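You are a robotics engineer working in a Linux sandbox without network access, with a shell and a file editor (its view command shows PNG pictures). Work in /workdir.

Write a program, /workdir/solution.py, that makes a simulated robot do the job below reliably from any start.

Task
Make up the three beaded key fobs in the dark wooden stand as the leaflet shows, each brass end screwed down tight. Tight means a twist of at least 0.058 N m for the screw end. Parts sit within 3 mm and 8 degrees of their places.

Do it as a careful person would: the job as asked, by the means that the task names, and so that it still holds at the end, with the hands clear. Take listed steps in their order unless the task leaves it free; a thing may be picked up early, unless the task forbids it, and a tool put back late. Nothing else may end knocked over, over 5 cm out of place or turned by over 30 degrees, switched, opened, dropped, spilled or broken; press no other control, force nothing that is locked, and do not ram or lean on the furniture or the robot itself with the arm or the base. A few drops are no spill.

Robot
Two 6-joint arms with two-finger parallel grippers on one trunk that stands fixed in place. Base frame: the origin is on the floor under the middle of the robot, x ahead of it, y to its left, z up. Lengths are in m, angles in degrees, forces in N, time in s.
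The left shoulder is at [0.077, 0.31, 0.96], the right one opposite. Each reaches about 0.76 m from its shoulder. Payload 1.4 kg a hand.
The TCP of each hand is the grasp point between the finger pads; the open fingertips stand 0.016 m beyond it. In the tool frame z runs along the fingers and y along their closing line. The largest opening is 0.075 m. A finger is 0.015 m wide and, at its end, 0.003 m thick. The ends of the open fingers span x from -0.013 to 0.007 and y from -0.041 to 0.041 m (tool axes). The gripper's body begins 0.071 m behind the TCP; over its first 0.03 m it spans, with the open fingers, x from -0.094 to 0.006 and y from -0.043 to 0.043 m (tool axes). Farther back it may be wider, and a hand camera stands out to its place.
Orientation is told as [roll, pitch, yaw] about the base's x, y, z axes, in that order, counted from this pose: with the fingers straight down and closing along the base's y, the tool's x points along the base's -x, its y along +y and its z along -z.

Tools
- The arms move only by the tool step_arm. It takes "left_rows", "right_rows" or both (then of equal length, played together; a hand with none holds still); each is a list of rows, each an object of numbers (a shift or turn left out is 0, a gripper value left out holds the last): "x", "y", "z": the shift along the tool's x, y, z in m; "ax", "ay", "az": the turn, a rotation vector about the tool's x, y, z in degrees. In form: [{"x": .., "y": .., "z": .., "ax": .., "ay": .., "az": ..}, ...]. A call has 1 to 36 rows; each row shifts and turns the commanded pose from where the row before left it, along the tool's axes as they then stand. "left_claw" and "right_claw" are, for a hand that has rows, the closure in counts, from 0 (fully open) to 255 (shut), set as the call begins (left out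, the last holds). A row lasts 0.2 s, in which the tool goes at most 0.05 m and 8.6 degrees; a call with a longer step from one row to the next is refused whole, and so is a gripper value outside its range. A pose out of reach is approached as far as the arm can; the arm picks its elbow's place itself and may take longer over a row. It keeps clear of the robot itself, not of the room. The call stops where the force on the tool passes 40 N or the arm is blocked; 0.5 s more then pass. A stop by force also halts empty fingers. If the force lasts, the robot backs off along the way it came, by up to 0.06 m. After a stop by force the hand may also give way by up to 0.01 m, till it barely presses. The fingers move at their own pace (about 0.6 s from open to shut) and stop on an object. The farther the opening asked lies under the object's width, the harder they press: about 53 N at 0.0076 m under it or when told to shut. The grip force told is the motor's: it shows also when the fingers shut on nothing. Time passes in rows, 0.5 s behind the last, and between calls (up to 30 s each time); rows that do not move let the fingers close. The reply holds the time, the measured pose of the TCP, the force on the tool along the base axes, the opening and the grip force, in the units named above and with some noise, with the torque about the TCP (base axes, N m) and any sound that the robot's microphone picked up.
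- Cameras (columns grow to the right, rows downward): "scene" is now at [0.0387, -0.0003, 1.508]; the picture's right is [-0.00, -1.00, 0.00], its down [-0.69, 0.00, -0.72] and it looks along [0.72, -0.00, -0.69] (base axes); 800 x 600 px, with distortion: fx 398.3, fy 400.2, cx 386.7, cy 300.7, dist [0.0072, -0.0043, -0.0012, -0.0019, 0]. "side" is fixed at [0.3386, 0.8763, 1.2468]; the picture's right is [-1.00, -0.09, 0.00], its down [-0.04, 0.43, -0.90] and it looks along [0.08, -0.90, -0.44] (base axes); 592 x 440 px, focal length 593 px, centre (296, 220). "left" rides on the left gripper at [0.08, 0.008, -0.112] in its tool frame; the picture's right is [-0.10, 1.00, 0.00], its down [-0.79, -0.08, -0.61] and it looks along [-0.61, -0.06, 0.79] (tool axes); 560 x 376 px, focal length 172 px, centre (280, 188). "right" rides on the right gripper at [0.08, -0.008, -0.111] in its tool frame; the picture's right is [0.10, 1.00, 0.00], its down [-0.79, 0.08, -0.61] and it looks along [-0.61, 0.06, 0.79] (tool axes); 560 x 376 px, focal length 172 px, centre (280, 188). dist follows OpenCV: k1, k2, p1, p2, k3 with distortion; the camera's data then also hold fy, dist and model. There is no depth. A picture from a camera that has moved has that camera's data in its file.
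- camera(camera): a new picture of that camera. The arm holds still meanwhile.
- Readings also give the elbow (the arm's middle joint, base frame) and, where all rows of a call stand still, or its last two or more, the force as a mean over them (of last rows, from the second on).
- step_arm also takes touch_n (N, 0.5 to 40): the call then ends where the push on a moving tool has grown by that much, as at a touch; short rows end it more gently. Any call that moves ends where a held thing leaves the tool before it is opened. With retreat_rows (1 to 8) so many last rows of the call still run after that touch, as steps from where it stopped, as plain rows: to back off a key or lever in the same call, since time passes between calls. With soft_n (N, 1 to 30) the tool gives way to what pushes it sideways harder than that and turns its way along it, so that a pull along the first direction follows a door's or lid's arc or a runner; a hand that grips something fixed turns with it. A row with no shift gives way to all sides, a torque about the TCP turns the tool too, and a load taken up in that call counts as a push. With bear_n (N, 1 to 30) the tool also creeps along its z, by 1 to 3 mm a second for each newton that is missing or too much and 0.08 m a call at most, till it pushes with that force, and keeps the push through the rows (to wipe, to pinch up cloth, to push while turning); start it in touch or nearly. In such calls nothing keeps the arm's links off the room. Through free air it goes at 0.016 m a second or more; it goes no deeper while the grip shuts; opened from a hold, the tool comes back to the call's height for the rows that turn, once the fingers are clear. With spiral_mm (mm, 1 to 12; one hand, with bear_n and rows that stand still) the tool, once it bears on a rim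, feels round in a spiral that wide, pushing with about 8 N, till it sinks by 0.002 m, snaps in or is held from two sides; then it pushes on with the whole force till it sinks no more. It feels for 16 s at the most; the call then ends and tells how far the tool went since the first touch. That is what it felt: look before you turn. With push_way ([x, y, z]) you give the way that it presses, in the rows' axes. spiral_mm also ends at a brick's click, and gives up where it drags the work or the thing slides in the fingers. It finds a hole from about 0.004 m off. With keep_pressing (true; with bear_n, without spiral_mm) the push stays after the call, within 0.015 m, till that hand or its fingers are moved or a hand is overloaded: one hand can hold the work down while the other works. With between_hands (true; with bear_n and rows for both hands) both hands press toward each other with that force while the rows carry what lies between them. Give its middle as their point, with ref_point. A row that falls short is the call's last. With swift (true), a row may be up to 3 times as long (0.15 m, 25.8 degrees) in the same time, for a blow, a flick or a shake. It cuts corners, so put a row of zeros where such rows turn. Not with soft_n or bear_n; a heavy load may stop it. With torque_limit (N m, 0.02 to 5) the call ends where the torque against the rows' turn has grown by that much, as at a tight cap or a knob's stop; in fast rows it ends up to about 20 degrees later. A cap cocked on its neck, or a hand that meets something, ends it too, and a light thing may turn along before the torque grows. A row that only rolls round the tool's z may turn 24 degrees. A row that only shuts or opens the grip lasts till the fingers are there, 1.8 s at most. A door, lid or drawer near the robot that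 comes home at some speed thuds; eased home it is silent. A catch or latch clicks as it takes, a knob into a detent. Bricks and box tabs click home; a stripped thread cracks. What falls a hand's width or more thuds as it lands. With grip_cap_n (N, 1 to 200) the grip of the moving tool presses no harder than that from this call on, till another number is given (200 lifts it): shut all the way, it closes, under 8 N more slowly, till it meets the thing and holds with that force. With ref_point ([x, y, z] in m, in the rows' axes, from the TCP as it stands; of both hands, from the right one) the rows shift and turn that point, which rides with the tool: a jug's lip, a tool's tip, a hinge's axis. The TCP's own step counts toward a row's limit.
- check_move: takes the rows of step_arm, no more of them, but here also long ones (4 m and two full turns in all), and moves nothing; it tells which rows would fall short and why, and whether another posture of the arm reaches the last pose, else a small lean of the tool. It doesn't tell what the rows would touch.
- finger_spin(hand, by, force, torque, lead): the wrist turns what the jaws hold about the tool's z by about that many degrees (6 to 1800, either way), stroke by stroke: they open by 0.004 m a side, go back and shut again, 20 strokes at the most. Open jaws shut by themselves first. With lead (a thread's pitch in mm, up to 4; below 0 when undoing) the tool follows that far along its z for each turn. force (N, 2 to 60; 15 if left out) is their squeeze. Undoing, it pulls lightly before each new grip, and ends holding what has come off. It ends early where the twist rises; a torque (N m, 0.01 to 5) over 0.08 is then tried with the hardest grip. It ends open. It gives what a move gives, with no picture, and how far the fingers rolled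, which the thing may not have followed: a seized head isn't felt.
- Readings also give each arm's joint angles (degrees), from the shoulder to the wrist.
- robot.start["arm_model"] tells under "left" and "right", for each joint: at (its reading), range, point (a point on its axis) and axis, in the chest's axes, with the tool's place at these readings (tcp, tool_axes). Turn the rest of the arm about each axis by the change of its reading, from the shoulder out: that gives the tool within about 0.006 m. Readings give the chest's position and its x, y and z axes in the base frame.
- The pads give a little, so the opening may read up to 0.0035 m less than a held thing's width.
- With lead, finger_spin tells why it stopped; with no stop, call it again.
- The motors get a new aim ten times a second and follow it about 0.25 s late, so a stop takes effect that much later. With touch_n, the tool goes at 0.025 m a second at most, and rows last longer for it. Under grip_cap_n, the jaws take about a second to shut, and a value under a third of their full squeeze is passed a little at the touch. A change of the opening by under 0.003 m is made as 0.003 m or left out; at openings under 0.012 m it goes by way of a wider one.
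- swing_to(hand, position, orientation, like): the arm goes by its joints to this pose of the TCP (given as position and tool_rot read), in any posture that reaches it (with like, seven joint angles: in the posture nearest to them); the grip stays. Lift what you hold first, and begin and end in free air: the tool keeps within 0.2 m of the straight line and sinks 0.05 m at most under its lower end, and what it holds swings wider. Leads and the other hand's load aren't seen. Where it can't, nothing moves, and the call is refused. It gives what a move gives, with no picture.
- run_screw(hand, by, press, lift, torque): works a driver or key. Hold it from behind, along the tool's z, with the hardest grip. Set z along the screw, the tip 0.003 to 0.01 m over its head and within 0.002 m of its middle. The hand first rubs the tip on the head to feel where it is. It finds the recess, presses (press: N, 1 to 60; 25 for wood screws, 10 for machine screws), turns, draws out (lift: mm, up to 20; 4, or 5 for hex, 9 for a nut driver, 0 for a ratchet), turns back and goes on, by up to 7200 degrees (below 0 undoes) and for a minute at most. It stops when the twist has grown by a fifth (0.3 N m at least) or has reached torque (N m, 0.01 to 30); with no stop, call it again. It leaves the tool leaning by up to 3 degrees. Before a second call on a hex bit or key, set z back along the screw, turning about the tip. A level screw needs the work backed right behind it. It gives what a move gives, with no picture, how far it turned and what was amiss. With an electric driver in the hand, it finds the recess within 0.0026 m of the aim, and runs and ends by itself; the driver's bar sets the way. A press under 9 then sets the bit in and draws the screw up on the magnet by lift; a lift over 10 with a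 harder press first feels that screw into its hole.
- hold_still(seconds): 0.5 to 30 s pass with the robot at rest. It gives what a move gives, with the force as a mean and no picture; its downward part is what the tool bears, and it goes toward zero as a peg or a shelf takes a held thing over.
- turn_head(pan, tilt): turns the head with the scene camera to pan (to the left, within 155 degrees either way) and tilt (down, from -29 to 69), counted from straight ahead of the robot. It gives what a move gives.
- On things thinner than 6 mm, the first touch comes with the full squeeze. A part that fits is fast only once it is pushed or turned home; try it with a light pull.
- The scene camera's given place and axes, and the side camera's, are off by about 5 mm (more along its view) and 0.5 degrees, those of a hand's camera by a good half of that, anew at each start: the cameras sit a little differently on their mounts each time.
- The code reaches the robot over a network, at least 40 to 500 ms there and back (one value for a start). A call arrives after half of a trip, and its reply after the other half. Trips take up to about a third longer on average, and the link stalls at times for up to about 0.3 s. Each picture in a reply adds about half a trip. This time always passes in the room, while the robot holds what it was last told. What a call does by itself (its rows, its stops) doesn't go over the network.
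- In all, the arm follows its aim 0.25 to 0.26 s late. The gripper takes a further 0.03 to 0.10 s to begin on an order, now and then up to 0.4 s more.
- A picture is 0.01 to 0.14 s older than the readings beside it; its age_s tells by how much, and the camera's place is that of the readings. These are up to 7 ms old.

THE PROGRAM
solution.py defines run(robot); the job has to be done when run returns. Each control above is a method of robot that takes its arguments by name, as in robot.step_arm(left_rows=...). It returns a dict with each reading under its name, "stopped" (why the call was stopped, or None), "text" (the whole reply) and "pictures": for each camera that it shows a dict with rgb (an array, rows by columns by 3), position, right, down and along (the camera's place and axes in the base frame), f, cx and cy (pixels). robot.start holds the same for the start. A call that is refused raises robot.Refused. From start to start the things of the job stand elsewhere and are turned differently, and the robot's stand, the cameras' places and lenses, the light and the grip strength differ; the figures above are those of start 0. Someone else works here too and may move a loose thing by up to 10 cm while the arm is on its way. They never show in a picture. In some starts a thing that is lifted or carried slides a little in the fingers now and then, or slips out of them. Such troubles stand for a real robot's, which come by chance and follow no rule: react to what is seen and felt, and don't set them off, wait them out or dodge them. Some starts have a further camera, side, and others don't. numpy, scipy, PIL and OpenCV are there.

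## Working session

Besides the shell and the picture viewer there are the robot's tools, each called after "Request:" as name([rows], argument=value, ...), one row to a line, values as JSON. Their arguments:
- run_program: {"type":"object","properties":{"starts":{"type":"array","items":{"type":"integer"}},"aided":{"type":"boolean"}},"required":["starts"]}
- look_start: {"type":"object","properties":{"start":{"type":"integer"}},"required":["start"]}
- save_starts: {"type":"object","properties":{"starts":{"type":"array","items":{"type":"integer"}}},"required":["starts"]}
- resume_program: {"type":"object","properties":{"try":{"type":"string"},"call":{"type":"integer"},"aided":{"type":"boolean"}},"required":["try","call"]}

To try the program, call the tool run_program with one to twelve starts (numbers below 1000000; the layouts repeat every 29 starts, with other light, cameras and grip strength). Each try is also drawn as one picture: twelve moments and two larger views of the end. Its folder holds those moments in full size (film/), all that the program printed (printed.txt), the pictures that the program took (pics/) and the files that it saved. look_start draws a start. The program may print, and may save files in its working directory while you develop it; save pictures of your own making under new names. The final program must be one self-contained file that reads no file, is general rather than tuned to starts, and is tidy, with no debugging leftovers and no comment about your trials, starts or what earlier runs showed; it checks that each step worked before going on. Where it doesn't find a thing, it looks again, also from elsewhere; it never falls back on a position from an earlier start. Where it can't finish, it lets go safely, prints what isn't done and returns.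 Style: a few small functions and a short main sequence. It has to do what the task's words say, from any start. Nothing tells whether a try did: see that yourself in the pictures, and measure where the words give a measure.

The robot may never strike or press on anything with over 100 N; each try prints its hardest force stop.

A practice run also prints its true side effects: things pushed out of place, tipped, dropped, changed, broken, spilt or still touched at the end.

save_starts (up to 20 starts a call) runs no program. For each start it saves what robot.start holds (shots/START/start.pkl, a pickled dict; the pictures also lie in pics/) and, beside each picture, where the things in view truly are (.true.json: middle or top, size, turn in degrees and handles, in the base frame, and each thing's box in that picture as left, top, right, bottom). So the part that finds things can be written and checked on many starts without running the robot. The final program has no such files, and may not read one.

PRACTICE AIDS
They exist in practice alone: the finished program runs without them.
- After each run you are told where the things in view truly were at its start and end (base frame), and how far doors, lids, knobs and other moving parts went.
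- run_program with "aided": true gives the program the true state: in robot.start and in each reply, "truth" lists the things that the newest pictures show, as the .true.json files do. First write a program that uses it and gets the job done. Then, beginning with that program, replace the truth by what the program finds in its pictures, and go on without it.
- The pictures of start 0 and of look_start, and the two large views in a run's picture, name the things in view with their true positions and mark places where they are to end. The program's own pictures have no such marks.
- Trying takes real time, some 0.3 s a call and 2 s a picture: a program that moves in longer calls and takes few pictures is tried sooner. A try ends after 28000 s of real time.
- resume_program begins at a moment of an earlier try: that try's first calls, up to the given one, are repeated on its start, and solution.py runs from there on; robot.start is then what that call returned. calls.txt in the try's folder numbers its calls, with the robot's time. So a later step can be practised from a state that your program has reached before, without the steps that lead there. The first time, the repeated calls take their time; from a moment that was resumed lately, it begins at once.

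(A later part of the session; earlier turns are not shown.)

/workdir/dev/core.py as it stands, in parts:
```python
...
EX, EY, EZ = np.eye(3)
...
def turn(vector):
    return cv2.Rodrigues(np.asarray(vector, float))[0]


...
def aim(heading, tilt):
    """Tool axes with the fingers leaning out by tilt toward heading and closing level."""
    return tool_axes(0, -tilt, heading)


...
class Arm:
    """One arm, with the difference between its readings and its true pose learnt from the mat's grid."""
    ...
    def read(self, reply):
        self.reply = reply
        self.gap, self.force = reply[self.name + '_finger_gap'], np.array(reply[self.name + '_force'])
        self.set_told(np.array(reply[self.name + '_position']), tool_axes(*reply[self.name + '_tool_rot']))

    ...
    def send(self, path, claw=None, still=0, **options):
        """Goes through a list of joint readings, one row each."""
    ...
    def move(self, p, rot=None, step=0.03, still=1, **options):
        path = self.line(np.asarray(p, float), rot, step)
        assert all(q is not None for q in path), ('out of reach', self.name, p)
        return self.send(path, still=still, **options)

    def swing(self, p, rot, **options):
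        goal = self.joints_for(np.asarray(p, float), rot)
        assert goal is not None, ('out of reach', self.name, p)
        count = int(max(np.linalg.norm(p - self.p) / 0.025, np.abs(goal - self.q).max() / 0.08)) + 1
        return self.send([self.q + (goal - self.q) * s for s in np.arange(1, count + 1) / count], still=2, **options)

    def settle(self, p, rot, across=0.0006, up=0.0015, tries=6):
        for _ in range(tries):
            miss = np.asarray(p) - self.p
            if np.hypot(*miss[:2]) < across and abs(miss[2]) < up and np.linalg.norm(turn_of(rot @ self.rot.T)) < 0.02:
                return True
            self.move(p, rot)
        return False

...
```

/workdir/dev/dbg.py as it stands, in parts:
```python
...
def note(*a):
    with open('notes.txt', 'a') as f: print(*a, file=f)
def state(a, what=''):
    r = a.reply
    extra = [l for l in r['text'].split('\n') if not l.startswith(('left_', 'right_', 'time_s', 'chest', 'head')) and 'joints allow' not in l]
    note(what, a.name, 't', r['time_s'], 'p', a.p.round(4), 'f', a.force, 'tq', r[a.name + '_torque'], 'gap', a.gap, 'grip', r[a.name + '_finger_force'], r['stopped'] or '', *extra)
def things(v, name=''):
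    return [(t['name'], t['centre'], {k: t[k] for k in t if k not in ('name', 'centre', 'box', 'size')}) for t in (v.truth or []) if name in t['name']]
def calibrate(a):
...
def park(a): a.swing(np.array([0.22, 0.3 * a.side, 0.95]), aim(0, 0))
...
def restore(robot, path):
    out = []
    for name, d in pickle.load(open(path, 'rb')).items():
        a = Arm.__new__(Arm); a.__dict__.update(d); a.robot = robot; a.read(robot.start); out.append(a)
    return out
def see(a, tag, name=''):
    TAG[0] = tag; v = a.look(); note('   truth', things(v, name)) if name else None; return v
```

```bash
cd /workdir; cat runs/008_start0/notes.txt; tail -3 runs/008_start0/calls.txt
```

```text
look right cal share 0.87 [ 0.04 -0.11  0.05 -0.52 -0.28 -0.25]
look right cal share 0.87 [ 0.28  0.12  0.02  0.86 -1.96 -0.18]
look right cal share 0.83 [-0.1   0.26  0.07  1.59  0.03  0.85]
look right cal share 0.76 [ 0.4  -0.08 -0.09  0.75 -2.44 -0.78]
look right cal share 0.76 [-0.44  0.24  0.15  0.88 -0.03  0.34]
look right cal share 0.76 [-0.15  0.05  0.04 -0.37 -0.3   0.2 ]
look right cal share 0.78 [ 0.21  0.05  0.    0.53 -1.12 -0.26]
look right cal share 0.87 [-0.08 -0.08  0.01  0.27  0.81  0.28]
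right errors [ 0.0018 -0.0168 -0.0007  0.0232  0.0002 -0.0017 -0.0014 -0.0009 -0.0009  0.003   0.0019  0.0007 -0.0017  0.0105  0.0246  0.0736 -0.0062 -0.0274  0.0021  0.0022 -0.0054 -0.0035 -0.0019 -0.0006
 -0.1368  0.      0.      0.     -0.0741 -0.0169]
look left cal share 0.84 [ 0.56 -0.14  0.02 -1.04 -3.57 -0.05]
look left cal share 0.87 [ 0.31  0.08  0.13 -0.05 -1.92  0.86]
look left cal share 0.87 [ 0.   -0.07  0.05 -0.34 -0.24 -0.25]
look left cal share 0.82 [-0.    0.03 -0.01  0.19  0.19  0.17]
look left cal share 0.68 [ 0.37 -0.13 -0.03 -0.95 -0.84 -1.3 ]
look left cal share 0.76 [ 0.17  0.02  0.02  0.08 -0.73 -0.83]
look left cal share 0.85 [-0.1  -0.1   0.05 -0.14  1.09  0.01]
look left cal share 0.81 [ 0.08  0.07  0.01  0.63 -0.5   1.17]
left errors [-0.0011 -0.015  -0.0004  0.0003  0.0003 -0.0003  0.0005 -0.      0.0004  0.0047 -0.0038 -0.0013  0.0009  0.0123  0.0073 -0.002   0.0007 -0.0316  0.0002  0.0034 -0.0025 -0.0056 -0.003   0.0005
 -0.0913  0.      0.      0.      0.0594  0.0104]
STORED cal t 58.9
look left above share 0.87 [-0.01  0.01 -0.01  0.57  0.43 -0.24]
   truth [('bead bar', [0.472, 0.06, 0.789], {'yaw': -85.0, 'tilt': 0, 'foot_top_z': [0.744, 0.834]}), ('bead bar', [0.476, 0.01, 0.789], {'yaw': -85.0, 'tilt': 0, 'foot_top_z': [0.744, 0.834]}), ('bead bar', [0.481, -0.04, 0.789], {'yaw': -85.0, 'tilt': 0, 'foot_top_z': [0.744, 0.834]}), ('orange barrel bead', [0.449, -0.261, 0.751], {'yaw': 111.0, 'tilt': 0, 'foot_top_z': [0.744, 0.759]}), ('orange barrel bead', [0.469, -0.307, 0.751], {'yaw': 111.0, 'tilt': 0, 'foot_top_z': [0.744, 0.759]}), ('blue barrel bead', [0.494, -0.246, 0.751], {'yaw': 111.0, 'tilt': 0, 'foot_top_z': [0.744, 0.759]}), ('white barrel bead', [0.536, 0.272, 0.751], {'yaw': 65.0, 'tilt': 0, 'foot_top_z': [0.744, 0.759]}),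 ('red barrel bead', [0.494, 0.294, 0.751], {'yaw': 65.0, 'tilt': 0, 'foot_top_z': [0.744, 0.759]}), ('blue barrel bead', [0.586, -0.204, 0.751], {'yaw': 111.0, 'tilt': 0, 'foot_top_z': [0.744, 0.759]}), ('green barrel bead', [0.445, 0.312, 0.751], {'yaw': 65.0, 'tilt': 0, 'foot_top_z': [0.744, 0.759]}), ('yellow barrel bead', [0.601, -0.254, 0.751], {'yaw': 111.0, 'tilt': 0, 'foot_top_z': [0.744, 0.759]}), ('brown barrel bead', [0.605, 0.299, 0.751], {'yaw': 65.0, 'tilt': 0, 'foot_top_z': [0.744, 0.759]}), ('green barrel bead', [0.537, -0.225, 0.751], {'yaw': 111.0, 'tilt': 0, 'foot_top_z': [0.744, 0.759]})]
look right obs share 0.74 [-0.08  0.01 -0.1   0.4   0.67  0.06]
at bar left t 69.0 p [0.4723 0.0598 0.8123] f [ 0.6  0.  -0.3] tq [0.01, 0.01, -0.01] gap 0.0314 grip 0.1 
look left at bar share 0.86 [-0.08 -0.08 -0.04  0.17  0.45  0.11]
   truth [('bead bar', [0.472, 0.06, 0.789], {'yaw': -85.0, 'tilt': 0, 'foot_top_z': [0.744, 0.834]}), ('bead bar', [0.476, 0.01, 0.789], {'yaw': -85.0, 'tilt': 0, 'foot_top_z': [0.744, 0.834]}), ('bead bar', [0.481, -0.04, 0.789], {'yaw': -85.0, 'tilt': 0, 'foot_top_z': [0.744, 0.834]}), ('orange barrel bead', [0.449, -0.261, 0.751], {'yaw': 111.0, 'tilt': 0, 'foot_top_z': [0.744, 0.759]}), ('orange barrel bead', [0.469, -0.307, 0.751], {'yaw': 111.0, 'tilt': 0, 'foot_top_z': [0.744, 0.759]}), ('blue barrel bead', [0.494, -0.246, 0.751], {'yaw': 111.0, 'tilt': 0, 'foot_top_z': [0.744, 0.759]}), ('white barrel bead', [0.536, 0.272, 0.751], {'yaw': 65.0, 'tilt': 0, 'foot_top_z': [0.744, 0.759]}), ('red barrel bead', [0.494, 0.294, 0.751], {'yaw': 65.0, 'tilt': 0, 'foot_top_z': [0.744, 0.759]}), ('blue barrel bead', [0.586, -0.204, 0.751], {'yaw': 111.0, 'tilt': 0, 'foot_top_z': [0.744, 0.759]}), ('green barrel bead', [0.445, 0.312, 0.751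], {'yaw': 65.0, 'tilt': 0, 'foot_top_z': [0.744, 0.759]}), ('yellow barrel bead', [0.601, -0.254, 0.751], {'yaw': 111.0, 'tilt': 0, 'foot_top_z': [0.744, 0.759]}), ('brown barrel bead', [0.605, 0.299, 0.751], {'yaw': 65.0, 'tilt': 0, 'foot_top_z': [0.744, 0.759]}), ('green barrel bead', [0.537, -0.225, 0.751], {'yaw': 111.0, 'tilt': 0, 'foot_top_z': [0.744, 0.759]})]
look right obs share 0.75 [-0.08 -0.   -0.08 -0.07  0.4   0.02]
closed left t 72.4 p [0.4718 0.0608 0.8103] f [0.1 0.  0.1] tq [0.03, -0.01, 0.02] gap 0.0029 grip 28.4 
look left closed share 0.86 [ 0.01 -0.04 -0.03 -0.13 -0.15  0.02]
   truth [('bead bar', [0.472, 0.059, 0.789], {'yaw': -85.0, 'tilt': 0, 'foot_top_z': [0.744, 0.835]}), ('bead bar', [0.476, 0.01, 0.789], {'yaw': -85.0, 'tilt': 0, 'foot_top_z': [0.744, 0.834]}), ('bead bar', [0.481, -0.04, 0.789], {'yaw': -85.0, 'tilt': 0, 'foot_top_z': [0.744, 0.834]}), ('orange barrel bead', [0.449, -0.261, 0.751], {'yaw': 111.0, 'tilt': 0, 'foot_top_z': [0.744, 0.759]}), ('orange barrel bead', [0.469, -0.307, 0.751], {'yaw': 111.0, 'tilt': 0, 'foot_top_z': [0.744, 0.759]}), ('blue barrel bead', [0.494, -0.246, 0.751], {'yaw': 111.0, 'tilt': 0, 'foot_top_z': [0.744, 0.759]}), ('white barrel bead', [0.536, 0.272, 0.751], {'yaw': 65.0, 'tilt': 0, 'foot_top_z': [0.744, 0.759]}), ('red barrel bead', [0.494, 0.294, 0.751], {'yaw': 65.0, 'tilt': 0, 'foot_top_z': [0.744, 0.759]}), ('blue barrel bead', [0.586, -0.204, 0.751], {'yaw': 111.0, 'tilt': 0, 'foot_top_z': [0.744, 0.759]}), ('green barrel bead', [0.445, 0.312, 0.751], {'yaw': 65.0, 'tilt': 0, 'foot_top_z': [0.744, 0.759]}), ('yellow barrel bead', [0.601, -0.254, 0.751], {'yaw': 111.0, 'tilt': 0, 'foot_top_z': [0.744, 0.759]}), ('brown barrel bead', [0.605, 0.299, 0.751], {'yaw': 65.0, 'tilt': 0, 'foot_top_z':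 [0.744, 0.759]}), ('green barrel bead', [0.537, -0.225, 0.751], {'yaw': 111.0, 'tilt': 0, 'foot_top_z': [0.744, 0.759]})]
look right obs share 0.75 [-0.05 -0.02 -0.05 -0.14  0.28  0.02]
lifted left t 74.9 p [0.4693 0.0615 0.8403] f [-3.5  1.6 -0.2] tq [-0.01, -0.02, -0.01] gap 0.0029 grip 27.8 
look left lifted share 0.86 [ 0.03  0.02 -0.04  0.08 -0.09 -0.18]
   truth [('bead bar', [0.469, 0.061, 0.819], {'yaw': -85.0, 'tilt': 1, 'foot_top_z': [0.774, 0.865]}), ('bead bar', [0.475, 0.01, 0.789], {'yaw': -84.0, 'tilt': 0, 'foot_top_z': [0.744, 0.834]}), ('bead bar', [0.48, -0.039, 0.789], {'yaw': -84.0, 'tilt': 0, 'foot_top_z': [0.744, 0.834]}), ('orange barrel bead', [0.449, -0.261, 0.751], {'yaw': 111.0, 'tilt': 0, 'foot_top_z': [0.744, 0.759]}), ('orange barrel bead', [0.469, -0.307, 0.751], {'yaw': 111.0, 'tilt': 0, 'foot_top_z': [0.744, 0.759]}), ('blue barrel bead', [0.494, -0.246, 0.751], {'yaw': 111.0, 'tilt': 0, 'foot_top_z': [0.744, 0.759]}), ('white barrel bead', [0.536, 0.272, 0.751], {'yaw': 65.0, 'tilt': 0, 'foot_top_z': [0.744, 0.759]}), ('red barrel bead', [0.494, 0.294, 0.751], {'yaw': 65.0, 'tilt': 0, 'foot_top_z': [0.744, 0.759]}), ('blue barrel bead', [0.586, -0.204, 0.751], {'yaw': 111.0, 'tilt': 0, 'foot_top_z': [0.744, 0.759]}), ('green barrel bead', [0.445, 0.312, 0.751], {'yaw': 65.0, 'tilt': 0, 'foot_top_z': [0.744, 0.759]}), ('yellow barrel bead', [0.601, -0.254, 0.751], {'yaw': 111.0, 'tilt': 0, 'foot_top_z': [0.744, 0.759]}), ('brown barrel bead', [0.605, 0.299, 0.751], {'yaw': 65.0, 'tilt': 0, 'foot_top_z': [0.744, 0.759]}), ('green barrel bead', [0.537, -0.225, 0.751], {'yaw': 111.0, 'tilt': 0, 'foot_top_z': [0.744, 0.759]})]
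look right obs share 0.75 [-0.04  0.03 -0.02  0.05  0.18  0.12]
look left over share 0.81 [ 0.09 -0.02  0.1  -0.6  -0.59 -0.08]
   truth [('bead bar', [0.601, 0.083, 0.825], {'yaw': -90.0, 'tilt': 0, 'foot_top_z': [0.78, 0.87]}), ('bead bar', [0.475, 0.01, 0.789], {'yaw': -84.0, 'tilt': 0, 'foot_top_z': [0.744, 0.834]}), ('bead bar', [0.48, -0.039, 0.789], {'yaw': -84.0, 'tilt': 0, 'foot_top_z': [0.744, 0.834]}), ('orange barrel bead', [0.449, -0.261, 0.751], {'yaw': 111.0, 'tilt': 0, 'foot_top_z': [0.744, 0.759]}), ('orange barrel bead', [0.469, -0.307, 0.751], {'yaw': 111.0, 'tilt': 0, 'foot_top_z': [0.744, 0.759]}), ('blue barrel bead', [0.494, -0.246, 0.751], {'yaw': 111.0, 'tilt': 0, 'foot_top_z': [0.744, 0.759]}), ('white barrel bead', [0.536, 0.272, 0.751], {'yaw': 65.0, 'tilt': 0, 'foot_top_z': [0.744, 0.759]}), ('red barrel bead', [0.494, 0.294, 0.751], {'yaw': 65.0, 'tilt': 0, 'foot_top_z': [0.744, 0.759]}), ('blue barrel bead', [0.586, -0.204, 0.751], {'yaw': 111.0, 'tilt': 0, 'foot_top_z': [0.744, 0.759]}), ('green barrel bead', [0.445, 0.312, 0.751], {'yaw': 65.0, 'tilt': 0, 'foot_top_z': [0.744, 0.759]}), ('yellow barrel bead', [0.601, -0.254, 0.751], {'yaw': 111.0, 'tilt': 0, 'foot_top_z': [0.744, 0.759]}), ('brown barrel bead', [0.605, 0.299, 0.751], {'yaw': 65.0, 'tilt': 0, 'foot_top_z': [0.744, 0.759]}), ('green barrel bead', [0.537, -0.225, 0.751], {'yaw': 111.0, 'tilt': 0, 'foot_top_z': [0.744, 0.759]})]
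over left t 86.1 p [0.6002 0.0844 0.8419] f [-0.8 -0.4 -0.5] tq [-0.03, 0.04, 0.02] gap 0.0029 grip 28.0 
look left over share 0.80 [ 0.06  0.01  0.07  0.01 -0.02 -0.27]
   truth [('bead bar', [0.601, 0.084, 0.821], {'yaw': -90.0, 'tilt': 0, 'foot_top_z': [0.775, 0.866]}), ('bead bar', [0.475, 0.01, 0.789], {'yaw': -84.0, 'tilt': 0, 'foot_top_z': [0.744, 0.834]}), ('bead bar', [0.48, -0.039, 0.789], {'yaw': -84.0, 'tilt': 0, 'foot_top_z': [0.744, 0.834]}), ('orange barrel bead', [0.449, -0.261, 0.751], {'yaw': 111.0, 'tilt': 0, 'foot_top_z': [0.744, 0.759]}), ('orange barrel bead', [0.469, -0.307, 0.751], {'yaw': 111.0, 'tilt': 0, 'foot_top_z': [0.744, 0.759]}), ('blue barrel bead', [0.494, -0.246, 0.751], {'yaw': 111.0, 'tilt': 0, 'foot_top_z': [0.744, 0.759]}), ('white barrel bead', [0.536, 0.272, 0.751], {'yaw': 65.0, 'tilt': 0, 'foot_top_z': [0.744, 0.759]}), ('red barrel bead', [0.494, 0.294, 0.751], {'yaw': 65.0, 'tilt': 0, 'foot_top_z': [0.744, 0.759]}), ('blue barrel bead', [0.586, -0.204, 0.751], {'yaw': 111.0, 'tilt': 0, 'foot_top_z': [0.744, 0.759]}), ('green barrel bead', [0.445, 0.312, 0.751], {'yaw': 65.0, 'tilt': 0, 'foot_top_z': [0.744, 0.759]}), ('yellow barrel bead', [0.601, -0.254, 0.751], {'yaw': 111.0, 'tilt': 0, 'foot_top_z': [0.744, 0.759]}), ('brown barrel bead', [0.605, 0.299, 0.751], {'yaw': 65.0, 'tilt': 0, 'foot_top_z': [0.744, 0.759]}), ('green barrel bead', [0.537, -0.225, 0.751], {'yaw': 111.0, 'tilt': 0, 'foot_top_z': [0.744, 0.759]})]
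look right obs share 0.70 [ 0.06 -0.22 -0.04 -0.71  0.3  -0.37]
STORED over t 87.8
60 86.2 s camera
61 86.5 s camera
62 87.8 s hold_still
```

```bash
cd /workdir; export OMP_NUM_THREADS=1; cat > dev/show.py <<'EOF'
import sys,pickle,cv2,numpy as np
def load(path):
    out=[]
    with open(path,'rb') as f:
        while True:
            try: out.append(pickle.load(f))
            except EOFError: return out
def sheet(ims,cols,path='v/a.png'):
    ims=list(ims)
    while len(ims)%cols: ims.append(np.zeros_like(ims[0]))
    cv2.imwrite(path,np.vstack([np.hstack(ims[i:i+cols]) for i in range(0,len(ims),cols)])[...,::-1])
def crop(l,w=70,h=55,k=4,c=None,label=''):
    c=(280,165) if c is None else c
    im=cv2.getRectSubPix(l['view']['rgb'],(2*w,2*h),(float(round(c[0]))+.5,float(round(c[1]))+.5))[::-1,::-1]
    im=cv2.resize(im,None,fx=k,fy=k,interpolation=cv2.INTER_CUBIC)
    cv2.putText(im,label+' '+l['name'][0]+' '+l['tag'],(3,14),0,0.5,(255,255,0),1); return im
if __name__=='__main__':
    L=load(sys.argv[1]+'/log.pkl'); idx=eval(sys.argv[2]); w,h,k,cols=eval(sys.argv[3]) if len(sys.argv)>3 else (70,55,3,4)
    sheet([crop(L[i],w,h,k,label=str(i%len(L))) for i in idx if i<len(L)],cols)
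EOF
python3 - <<'EOF'
s=open('dev/dbg.py').read()
s=s.replace("return [(t['name'], t['centre'], {k: t[k] for k in t if k not in ('name', 'centre', 'box', 'size')}) for t in (v.truth or []) if name in t['name']]","return [(t['centre'], t['yaw'], t['tilt']) for t in (v.truth or []) if t['name'].startswith(name)]")
open('dev/dbg.py','w').write(s)
EOF
python3 dev/show.py runs/008_start0 "[18,19,20,21,22,23,25,26]" "(75,70,3,4)"
```

```text
(no output)
```

View /workdir/v/a.png

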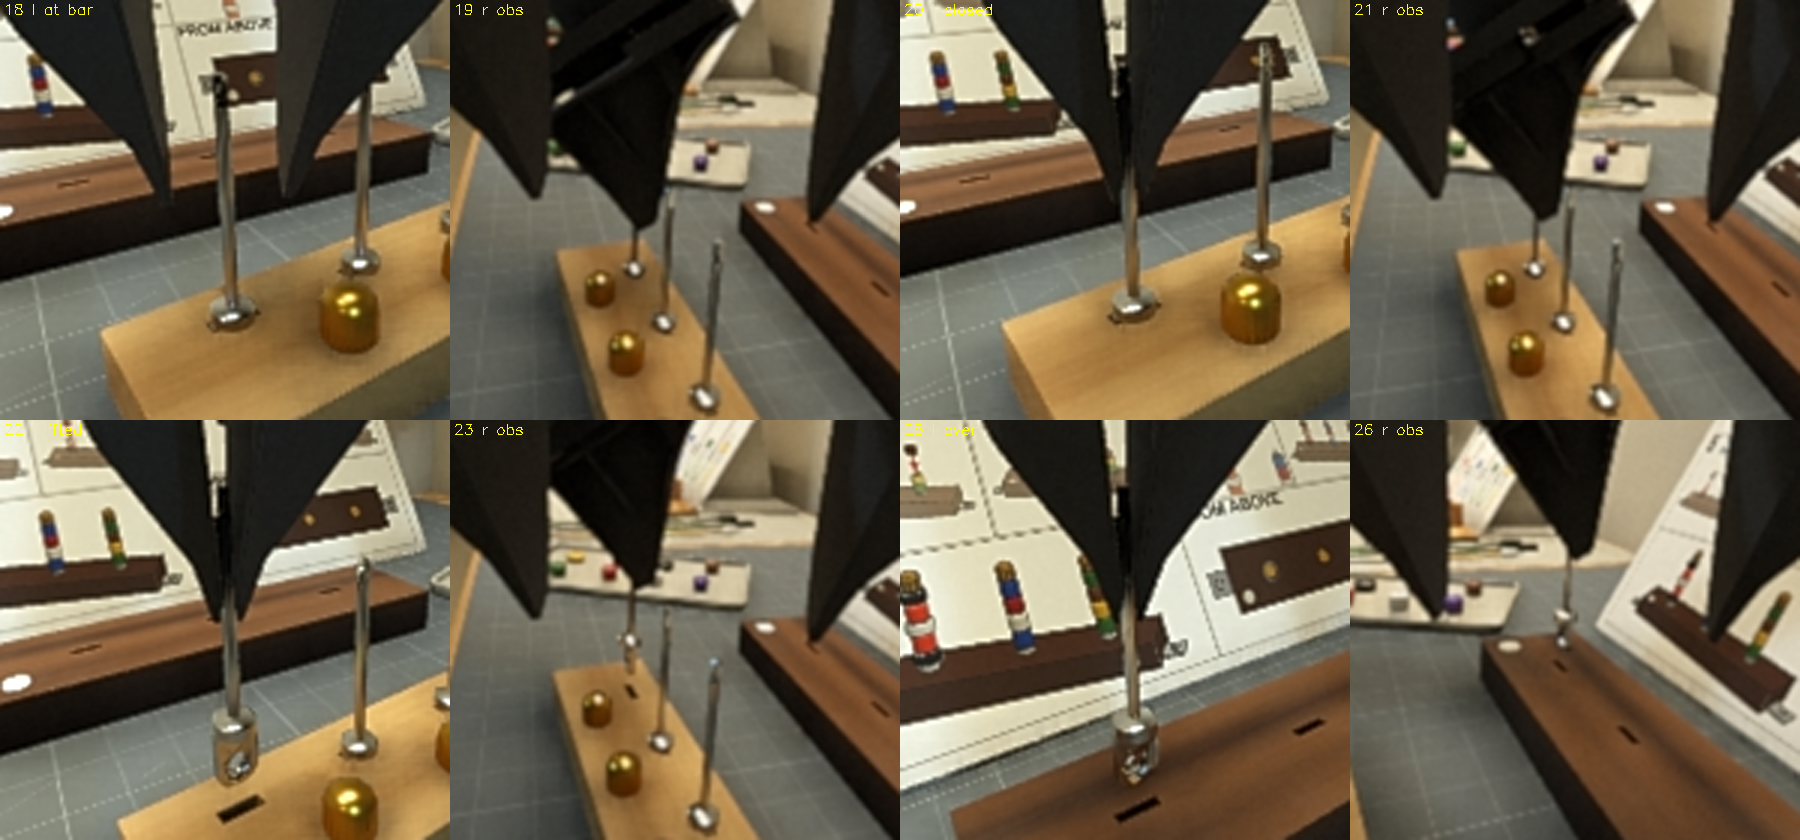

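```bash
cd /workdir; export OMP_NUM_THREADS=1; cat > dev/e6.py <<'EOF'
def run(robot):
    L, R = restore(robot, '/workdir/runs/008_start0/over.pkl')
    slot = np.array([0.600, 0.0848, 0.767]); rot = aim(-25, 35); base = slot + [0, 0, 0.066 + 0.004]
    for dx, dy, mode in [(0, 0, 't'), (-1, 0, 't'), (1, 0, 't'), (-2, 0, 't'), (0, 2.5, 't'), (2.5, 0, 's'), (-3, 1, 's'), (0, 0, 'b')]:
        goal = base + [dx / 1000, dy / 1000, 0]
        L.move(goal, rot, step=0.005); ok = L.settle(goal, rot); note('=====', dx, dy, mode, ok); state(L, 'over'); see(L, 'over', 'bead bar')
        if mode == 't': L.move(L.p - [0, 0, 0.015], step=0.002, touch_n=3, still=0)
        else:
            way = (L.rot.T @ -EZ).tolist()
            if mode == 's': L.send([], still=3, bear_n=6, spiral_mm=4, push_way=way)
            else: L.send([], still=15, bear_n=3, push_way=way)
        state(L, 'down'); see(L, 'down', 'bead bar')
        L.move(np.r_[L.p[:2], base[2] + 0.004], step=0.004); state(L, 'up')
EOF
cat dev/core.py dev/dbg.py dev/e6.py > solution.py
```

```text
(no output)
```

Request:
resume_program(try="008_start0", call=62, aided=true)

```text
start 0: the program ran to its end; ended at 188 s after 66 calls; force stops 0; side effects: fob bar is still touched; picture: runs/009_start0/film.png
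truly, at the start (base frame, m): bead bar middle [0.472, 0.06, 0.789], turned -85.0 degrees; bead bar middle [0.476, 0.01, 0.789], turned -85.0 degrees; bead bar middle [0.481, -0.04, 0.789], turned -85.0 degrees; black disc bead middle [0.558, 0.319, 0.749], turned 65.0 degrees; orange barrel bead middle [0.449, -0.261, 0.751], turned 111.0 degrees; white disc bead middle [0.514, -0.285, 0.749], turned 111.0 degrees; orange barrel bead middle [0.469, -0.307, 0.751], turned 111.0 degrees; black disc bead middle [0.513, 0.336, 0.749], turned 65.0 degrees; blue barrel bead middle [0.494, -0.246, 0.751], turned 111.0 degrees; white barrel bead middle [0.536, 0.272, 0.751], turned 65.0 degrees; red barrel bead middle [0.494, 0.294, 0.751], turned 65.0 degrees; blue barrel bead middle [0.586, -0.204, 0.751], turned 111.0 degrees; green barrel bead middle [0.445, 0.312, 0.751], turned 65.0 degrees; yellow barrel bead middle [0.601, -0.254, 0.751], turned 111.0 degrees; brown barrel bead middle [0.605, 0.299, 0.751], turned 65.0 degrees; green barrel bead middle [0.537, -0.225, 0.751], turned 111.0 degrees
truly, at the end (base frame, m): bead bar middle [0.612, 0.08, 0.812], turned -104.0 degrees; bead bar middle [0.475, 0.01, 0.789], turned -84.0 degrees; bead bar middle [0.48, -0.039, 0.789], turned -84.0 degrees; black disc bead middle [0.558, 0.319, 0.749], turned 65.0 degrees; orange barrel bead middle [0.449, -0.261, 0.751], turned 111.0 degrees; white disc bead middle [0.514, -0.285, 0.749], turned 111.0 degrees; orange barrel bead middle [0.469, -0.307, 0.751], turned 111.0 degrees; black disc bead middle [0.513, 0.336, 0.749], turned 65.0 degrees; blue barrel bead middle [0.494, -0.246, 0.751], turned 111.0 degrees; white barrel bead middle [0.536, 0.272, 0.751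], turned 65.0 degrees; red barrel bead middle [0.494, 0.294, 0.751], turned 65.0 degrees; blue barrel bead middle [0.586, -0.204, 0.751], turned 111.0 degrees; green barrel bead middle [0.445, 0.312, 0.751], turned 65.0 degrees; yellow barrel bead middle [0.601, -0.254, 0.751], turned 111.0 degrees; brown barrel bead middle [0.605, 0.299, 0.751], turned 65.0 degrees; green barrel bead middle [0.537, -0.225, 0.751], turned 111.0 degrees
```

```bash
cd /workdir; cat runs/009_start0/notes.txt | cut -c1-330 | sed 's/, (\[0.47.*//'
```

```text
===== 0 0 t True
over left t 91.0 p [0.6    0.0853 0.8384] f [-0.5  0.1 -0.1] tq [0.01, 0.02, 0.0] gap 0.0029 grip 27.6 
look left over share 0.80 [ 0.05 -0.06 -0.01 -0.3  -0.11  0.12]
   truth [([0.601, 0.084, 0.818], -90.0, 1)
down left t 92.4 p [0.5992 0.0854 0.8366] f [-3.6  1.7 -0.7] tq [-0.01, -0.03, -0.01] gap 0.0029 grip 28.3 stopped in row 2 (left hand): the force on the tool changed by as much as was asked; the commanded pose now lies on the row's line, as far along as the tool got stopped in row 2 (left hand): the force on the tool changed by
look left down share 0.81 [ 0.04 -0.02  0.03  0.08 -0.39 -0.11]
   truth [([0.6, 0.085, 0.815], -90.0, 0)
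up left t 93.9 p [0.6006 0.0848 0.8406] f [-7.3  2.7  0.3] tq [-0.03, 0.01, 0.01] gap 0.0029 grip 28.2 
===== -1 0 t True
over left t 95.0 p [0.5984 0.0848 0.8359] f [ 2.5 -1.6  0.2] tq [-0.01, 0.04, 0.0] gap 0.0029 grip 28.5 
look left over share 0.81 [ 0.04  0.02  0.03 -0.17 -0.09 -0.5 ]
   truth [([0.599, 0.084, 0.815], -90.0, 0)
down left t 96.6 p [0.5978 0.0852 0.8334] f [-0.5  1.  -0.2] tq [0.0, -0.02, 0.02] gap 0.0029 grip 27.7 stopped in row 3 (left hand): the force on the tool changed by as much as was asked; the commanded pose now lies on the row's line, as far along as the tool got stopped in row 3 (left hand): the force on the tool changed by as
look left down share 0.81 [ 0.02 -0.02  0.01 -0.13 -0.16  0.02]
   truth [([0.598, 0.084, 0.813], -91.0, 0)
up left t 98.1 p [0.5969 0.0854 0.8356] f [-6.9  3.1 -1.2] tq [-0.05, -0.03, 0.02] gap 0.0029 grip 28.3 
===== 1 0 t False
over left t 105.5 p [0.5998 0.085  0.8344] f [-8.1  2.7 -1.3] tq [-0.04, -0.08, 0.05] gap 0.0029 grip 28.1 
look left over share 0.80 [ 0.02 -0.02  0.08 -0.33 -0.11 -0.15]
   truth [([0.601, 0.084, 0.814], -90.0, 0)
down left t 107.0 p [0.6009 0.0848 0.835 ] f [ 5.5 -1.4  0.6] tq [0.0, 0.06, -0.01] gap 0.0029 grip 28.5 stopped in row 2 (left hand): the force on the tool changed by as much as was asked; the commanded pose now lies on the row's line, as far along as the tool got stopped in row 2 (left hand): the force on the tool changed by a
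look left down share 0.81 [ 0.02 -0.01  0.06 -0.02 -0.25 -0.06]
   truth [([0.602, 0.084, 0.814], -90.0, 0)
up left t 108.5 p [0.6018 0.0844 0.8393] f [-0.8  1.3  0.3] tq [-0.01, 0.01, -0.01] gap 0.0029 grip 28.1 
===== -2 0 t True
over left t 110.6 p [0.5977 0.0853 0.8372] f [ 2.5 -0.9 -0.6] tq [-0.02, 0.01, 0.02] gap 0.0029 grip 28.6 
look left over share 0.80 [ 0.07 -0.    0.09  0.03  0.03 -0.09]
   truth [([0.599, 0.085, 0.816], -91.0, 0)
down left t 112.0 p [0.5975 0.0857 0.8367] f [-6.1  3.1 -0.9] tq [-0.04, -0.03, -0.02] gap 0.0029 grip 28.4 stopped in row 2 (left hand): the force on the tool changed by as much as was asked; the commanded pose now lies on the row's line, as far along as the tool got stopped in row 2 (left hand): the force on the tool changed b
look left down share 0.80 [ 0.04 -0.04  0.06  0.03 -0.01  0.22]
   truth [([0.598, 0.085, 0.816], -91.0, 0)
up left t 113.4 p [0.5975 0.0859 0.8372] f [-0.1  1.4  0. ] tq [-0.03, 0.01, -0.02] gap 0.0029 grip 28.5 
===== 0 2.5 t False
over left t 121.0 p [0.6006 0.087  0.8383] f [-1.4  0.1 -0.4] tq [0.0, -0.01, 0.03] gap 0.0029 grip 27.9 
look left over share 0.81 [ 0.02  0.   -0.   -0.07 -0.45  0.06]
   truth [([0.601, 0.086, 0.817], -91.0, 0)
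down left t 122.4 p [0.6004 0.0865 0.8378] f [ 0.2 -0.4 -0.8] tq [0.01, -0.01, 0.05] gap 0.0029 grip 28.3 stopped in row 2 (left hand): the force on the tool changed by as much as was asked; the commanded pose now lies on the row's line, as far along as the tool got stopped in row 2 (left hand): the force on the tool changed by 
look left down share 0.81 [ 0.03 -0.01 -0.01 -0.09 -0.34  0.13]
   truth [([0.601, 0.086, 0.817], -91.0, 0)
up left t 123.8 p [0.6015 0.0861 0.8426] f [ 2.9 -0.7  0.4] tq [0.01, 0.0, 0.01] gap 0.0029 grip 28.1 
===== 2.5 0 s True
over left t 128.2 p [0.6025 0.0849 0.8369] f [-1.6  1.2 -0.3] tq [0.02, 0.0, -0.03] gap 0.0029 grip 28.1 
look left over share 0.80 [ 0.   -0.04  0.02 -0.17  0.25  0.11]
   truth [([0.603, 0.084, 0.816], -91.0, 0)
down left t 147.9 p [0.6082 0.0827 0.8284] f [ 1.2 -0.7  8.8] tq [0.02, -0.04, -0.03] gap 0.0029 grip 28.5  the left tool went since the first touch: [-0.0002, -0.0001, -0.0008]
look left down share 0.80 [-0.19 -0.5  -0.06  1.33 -0.45  1.77]
   truth [([0.612, 0.081, 0.811], -96.0, 3)
up left t 149.7 p [0.6077 0.0821 0.8319] f [-0.9  0.6  5.7] tq [-0.08, -0.15, -0.01] gap 0.0029 grip 29.0 
===== -3 1 s False
over left t 157.6 p [0.5971 0.085  0.8391] f [-0.4 -0.8 -0.8] tq [0.02, 0.0, -0.05] gap 0.0029 grip 28.8 
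look left over share 0.80 [ 0.02  0.01  0.05 -0.14  0.09 -0.1 ]
   truth [([0.607, 0.08, 0.821], -103.0, 42)
down left t 172.9 p [0.6097 0.08   0.7866] f [ 1.  -0.6  3.3] tq [-0.01, -0.01, -0.02] gap 0.0029 grip 29.2  the left tool went since the first touch: [0.008, -0.0017, -0.0166]
look left down share 0.78 [-0.08 -0.34  0.13  0.82  0.41  0.47]
   truth [([0.624, 0.074, 0.775], -104.0, 52)
up left t 176.9 p [0.5949 0.088  0.8084] f [-0.4 -0.3 -0.7] tq [0.01, -0.07, 0.02] gap 0.0029 grip 28.9 
===== 0 0 b True
over left t 181.3 p [0.6004 0.0849 0.8361] f [ 1.3 -0.8 -1.1] tq [0.02, 0.02, -0.01] gap 0.0029 grip 29.2 
look left over share 0.81 [ 0.    0.05  0.01 -0.09  0.17 -0.18]
   truth [([0.612, 0.079, 0.822], -104.0, 47)
down left t 185.2 p [0.6032 0.0841 0.8017] f [-8.9  3.5  3.3] tq [-0.01, -0.03, 0.03] gap 0.0029 grip 28.9 
look left down share 0.79 [ 0.02 -0.08  0.04  0.17 -0.22  0.15]
   truth [([0.616, 0.078, 0.789], -104.0, 48)
up left t 188.4 p [0.6006 0.085  0.8271] f [ 1.9 -0.4 -0.1] tq [-0.01, -0.01, 0.02] gap 0.0029 grip 28.9 
```

```bash
cd /workdir; export OMP_NUM_THREADS=1; cat > dev/e7.py <<'EOF'
def run(robot):
    L, R = Arm(robot, 'left'), Arm(robot, 'right')
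    rot = aim(-20, 40); top = np.array([0.6, 0.1, 0.93]); Z = turn(EZ * np.radians(-20))
    park(R); L.swing(top, rot)
    def raw(d, n=1, still=0, **kw):
        before = L.told[0]
        r = robot.step_arm(left_rows=[dict(zip('xyz', (rot.T @ np.array(d) / n).tolist()))] * n + [{'x': 0.0}] * still, **kw); L.read(r)
        return ((L.told[0] - before - d) @ Z * 1000).round(1).tolist()
    def series(name, count, *a, **kw):
        L.move(top + [0, 0, 0.01], rot); L.move(top, rot, still=3); out = np.array([raw(*a, **kw) for _ in range(count)])
        note(name, 'step std', out.std(0).round(2)); note(np.cumsum(out, 0).round(1).T)
    series('still', 14, [0, 0, 0], still=1)
    series('still long', 10, [0, 0, 0], still=10)
    series('1mm', 14, [0, 0, -0.001], still=1)
    series('3mm', 14, [0, 0, -0.003], still=1)
    series('3mm 6 rows', 14, [0, 0, -0.003], n=6, still=1)
    series('3mm touch', 14, [0, 0, -0.003], still=1, touch_n=40)
EOF
cat dev/core.py dev/dbg.py dev/e7.py > solution.py
```

```text
(no output)
```

Request:
run_program(starts=[0], aided=true)

```text
start 0: the program ran to its end; ended at 140 s after 94 calls; force stops 0; side effects: none; picture: runs/010_start0/film.png
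truly, at the start (base frame, m): bead bar middle [0.472, 0.06, 0.789], turned -85.0 degrees; bead bar middle [0.476, 0.01, 0.789], turned -85.0 degrees; bead bar middle [0.481, -0.04, 0.789], turned -85.0 degrees; black disc bead middle [0.558, 0.319, 0.749], turned 65.0 degrees; orange barrel bead middle [0.449, -0.261, 0.751], turned 111.0 degrees; white disc bead middle [0.514, -0.285, 0.749], turned 111.0 degrees; orange barrel bead middle [0.469, -0.307, 0.751], turned 111.0 degrees; black disc bead middle [0.513, 0.336, 0.749], turned 65.0 degrees; blue barrel bead middle [0.494, -0.246, 0.751], turned 111.0 degrees; white barrel bead middle [0.536, 0.272, 0.751], turned 65.0 degrees; red barrel bead middle [0.494, 0.294, 0.751], turned 65.0 degrees; blue barrel bead middle [0.586, -0.204, 0.751], turned 111.0 degrees; green barrel bead middle [0.445, 0.312, 0.751], turned 65.0 degrees; yellow barrel bead middle [0.601, -0.254, 0.751], turned 111.0 degrees; brown barrel bead middle [0.605, 0.299, 0.751], turned 65.0 degrees; green barrel bead middle [0.537, -0.225, 0.751], turned 111.0 degrees
truly, at the end (base frame, m): bead bar middle [0.472, 0.06, 0.789], turned -85.0 degrees; bead bar middle [0.476, 0.01, 0.789], turned -85.0 degrees; bead bar middle [0.481, -0.04, 0.789], turned -85.0 degrees; black disc bead middle [0.558, 0.319, 0.749], turned 65.0 degrees; orange barrel bead middle [0.449, -0.261, 0.751], turned 111.0 degrees; white disc bead middle [0.514, -0.285, 0.749], turned 111.0 degrees; orange barrel bead middle [0.469, -0.307, 0.751], turned 111.0 degrees; black disc bead middle [0.513, 0.336, 0.749], turned 65.0 degrees; blue barrel bead middle [0.494, -0.246, 0.751], turned 111.0 degrees; white barrel bead middle [0.536, 0.272, 0.751],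 turned 65.0 degrees; red barrel bead middle [0.494, 0.294, 0.751], turned 65.0 degrees; blue barrel bead middle [0.586, -0.204, 0.751], turned 111.0 degrees; green barrel bead middle [0.445, 0.312, 0.751], turned 65.0 degrees; yellow barrel bead middle [0.601, -0.254, 0.751], turned 111.0 degrees; brown barrel bead middle [0.605, 0.299, 0.751], turned 65.0 degrees; green barrel bead middle [0.537, -0.225, 0.751], turned 111.0 degrees
```

```bash
cd /workdir; cat runs/010_start0/notes.txt | cut -c1-330
```

```text
still step std [0.03 0.11 0.05]
[[ 0.   0.   0.   0.   0.   0.   0.   0.   0.  -0.1 -0.1 -0.1 -0.1 -0.1]
 [ 0.   0.1  0.1  0.1  0.1  0.1  0.2  0.2  0.2 -0.2 -0.2 -0.2 -0.2 -0.2]
 [ 0.  -0.1 -0.1 -0.2 -0.2 -0.2 -0.3 -0.3 -0.4 -0.4 -0.4 -0.5 -0.5 -0.5]]
still long step std [0.12 0.04 0.05]
[[-0.   0.   0.   0.   0.   0.   0.   0.   0.  -0.4]
 [ 0.1  0.1  0.1  0.1  0.1  0.1  0.1  0.1  0.1  0. ]
 [ 0.1  0.1  0.2  0.3  0.3  0.4  0.4  0.5  0.5  0.5]]
1mm step std [0.32 0.26 0.72]
[[ 0.1  0.2  0.   0.   0.3  1.3  0.8  1.1  1.1  1.1  1.2  1.1  1.   1.1]
 [-0.1 -0.3 -0.7 -0.5 -0.2  0.   0.4  0.3  0.2  0.2  0.   0.3  0.7  1.1]
 [-0.3  0.4 -0.2  0.7  1.9  2.9  1.7  1.7  1.8  2.7  1.9  2.3  1.9  1.6]]
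3mm step std [0.72 0.15 1.27]
[[ 0.6  1.1  1.   1.3 -0.3  0.7  0.5  1.2  1.5  0.4  0.7  0.3  1.1  0.6]
 [ 0.  -0.1 -0.2 -0.4 -0.7 -0.5 -0.7 -0.8 -0.7 -0.8 -0.6 -0.7 -0.6 -0.7]
 [ 0.8  1.9  2.5  2.8  0.4  2.7  3.5  4.4  4.3  3.3  4.7  3.   4.4  3.5]]
3mm 6 rows step std [0.76 0.44 1.21]
[[ 0.4  0.  -0.8  0.3  0.6  0.5  1.8  0.9  0.5  1.6  1.5  0.8  2.   2.8]
 [-0.1  0.  -0.6  0.1 -0.3 -0.1  0.2 -0.3  0.5  0.1  0.5  0.4  0.1  0.6]
 [-0.4 -0.6 -0.5  0.7  3.   4.4  5.6  4.4  3.6  5.2  5.9  3.9  5.7  6.7]]
3mm touch step std [0.68 0.36 1.42]
[[-0.4  0.8 -0.3 -0.2 -0.1 -0.5  0.6  1.5  1.4  1.   1.1  1.5  1.8  0.8]
 [ 0.1 -0.1  0.3 -0.4 -0.7 -0.3 -0.2 -0.5 -0.3 -0.8 -0.5  0.1  0.2  0. ]
 [-0.4  2.3  1.8  2.1  3.8  3.5  6.4  7.7  6.3  5.9  8.3  8.6  7.6  6.5]]
```

```bash
cd /workdir; export OMP_NUM_THREADS=1; cat >> dev/dbg.py <<'EOF'
def creep(a, xy, rot, z_end, step=0.0012, steer_until=-1, lag=0.008):
    pushed, start, track = 0.0, a.p[2], []
    while a.p[2] > z_end and pushed - (start - a.p[2]) < lag:
        goal = np.r_[a.p[:2] + (0.8 * (xy - a.p[:2]) if a.p[2] > steer_until else 0), a.p[2] - step]
        a.move(goal, rot, still=0); pushed += step
        track.append(np.r_[(a.p[:2] - xy) * 1000, (a.p[2] - z_end) * 1000, a.force[2]])
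    note(np.array(track).T.round(1))
    return a.p[2] <= z_end
EOF
cat > dev/e6.py <<'EOF'
def run(robot):
    L, R = restore(robot, '/workdir/runs/008_start0/over.pkl')
    slot = np.array([0.600, 0.0848, 0.767]); rot = aim(-25, 35); base = slot + [0, 0, 0.066]
    for dx, dy in [(-1, 0.5), (0, 0.5), (-2, 0.5), (1, 0.5), (-3, 0.5), (-1, 2.5), (-1, 0.5)]:
        goal = base + [dx / 1000, dy / 1000, 0]
        L.move(goal + [0, 0, 0.012], rot, step=0.005); note('=====', dx, dy); see(L, 'over', 'bead bar')
        ok = creep(L, goal[:2], rot, base[2] - 0.008, steer_until=base[2] - 0.002, lag=0.011)
        state(L, 'down %s' % ok); see(L, 'down', 'bead bar')
        L.move(np.r_[L.p[:2], base[2] + 0.008], step=0.002); state(L, 'up')
EOF
cat dev/core.py dev/dbg.py dev/e6.py > solution.py
```

```text
(no output)
```

Request:
resume_program(try="008_start0", call=62, aided=true)

```text
start 0: the program ran to its end; ended at 243 s after 173 calls; force stops 0; side effects: fob bar is still touched; picture: runs/011_start0/film.png
truly, at the start (base frame, m): bead bar middle [0.472, 0.06, 0.789], turned -85.0 degrees; bead bar middle [0.476, 0.01, 0.789], turned -85.0 degrees; bead bar middle [0.481, -0.04, 0.789], turned -85.0 degrees; black disc bead middle [0.558, 0.319, 0.749], turned 65.0 degrees; orange barrel bead middle [0.449, -0.261, 0.751], turned 111.0 degrees; white disc bead middle [0.514, -0.285, 0.749], turned 111.0 degrees; orange barrel bead middle [0.469, -0.307, 0.751], turned 111.0 degrees; black disc bead middle [0.513, 0.336, 0.749], turned 65.0 degrees; blue barrel bead middle [0.494, -0.246, 0.751], turned 111.0 degrees; white barrel bead middle [0.536, 0.272, 0.751], turned 65.0 degrees; red barrel bead middle [0.494, 0.294, 0.751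], turned 65.0 degrees; blue barrel bead middle [0.586, -0.204, 0.751], turned 111.0 degrees; green barrel bead middle [0.445, 0.312, 0.751], turned 65.0 degrees; yellow barrel bead middle [0.601, -0.254, 0.751], turned 111.0 degrees; brown barrel bead middle [0.605, 0.299, 0.751], turned 65.0 degrees; green barrel bead middle [0.537, -0.225, 0.751], turned 111.0 degrees
truly, at the end (base frame, m): bead bar middle [0.599, 0.085, 0.812], turned -95.0 degrees; bead bar middle [0.475, 0.01, 0.789], turned -84.0 degrees; bead bar middle [0.48, -0.039, 0.789], turned -84.0 degrees; black disc bead middle [0.558, 0.319, 0.749], turned 65.0 degrees; orange barrel bead middle [0.449, -0.261, 0.751], turned 111.0 degrees; white disc bead middle [0.514, -0.285, 0.749], turned 111.0 degrees; orange barrel bead middle [0.469, -0.307, 0.751], turned 111.0 degrees; black disc bead middle [0.513, 0.336, 0.749], turned 65.0 degrees; blue barrel bead middle [0.494, -0.246, 0.751], turned 111.0 degrees; white barrel bead middle [0.536, 0.272, 0.751], turned 65.0 degrees; red barrel bead middle [0.494, 0.294, 0.751], turned 65.0 degrees; blue barrel bead middle [0.586, -0.204, 0.751], turned 111.0 degrees; green barrel bead middle [0.445, 0.312, 0.751], turned 65.0 degrees; yellow barrel bead middle [0.601, -0.254, 0.751], turned 111.0 degrees; brown barrel bead middle [0.605, 0.299, 0.751], turned 65.0 degrees; green barrel bead middle [0.537, -0.225, 0.751], turned 111.0 degrees
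```

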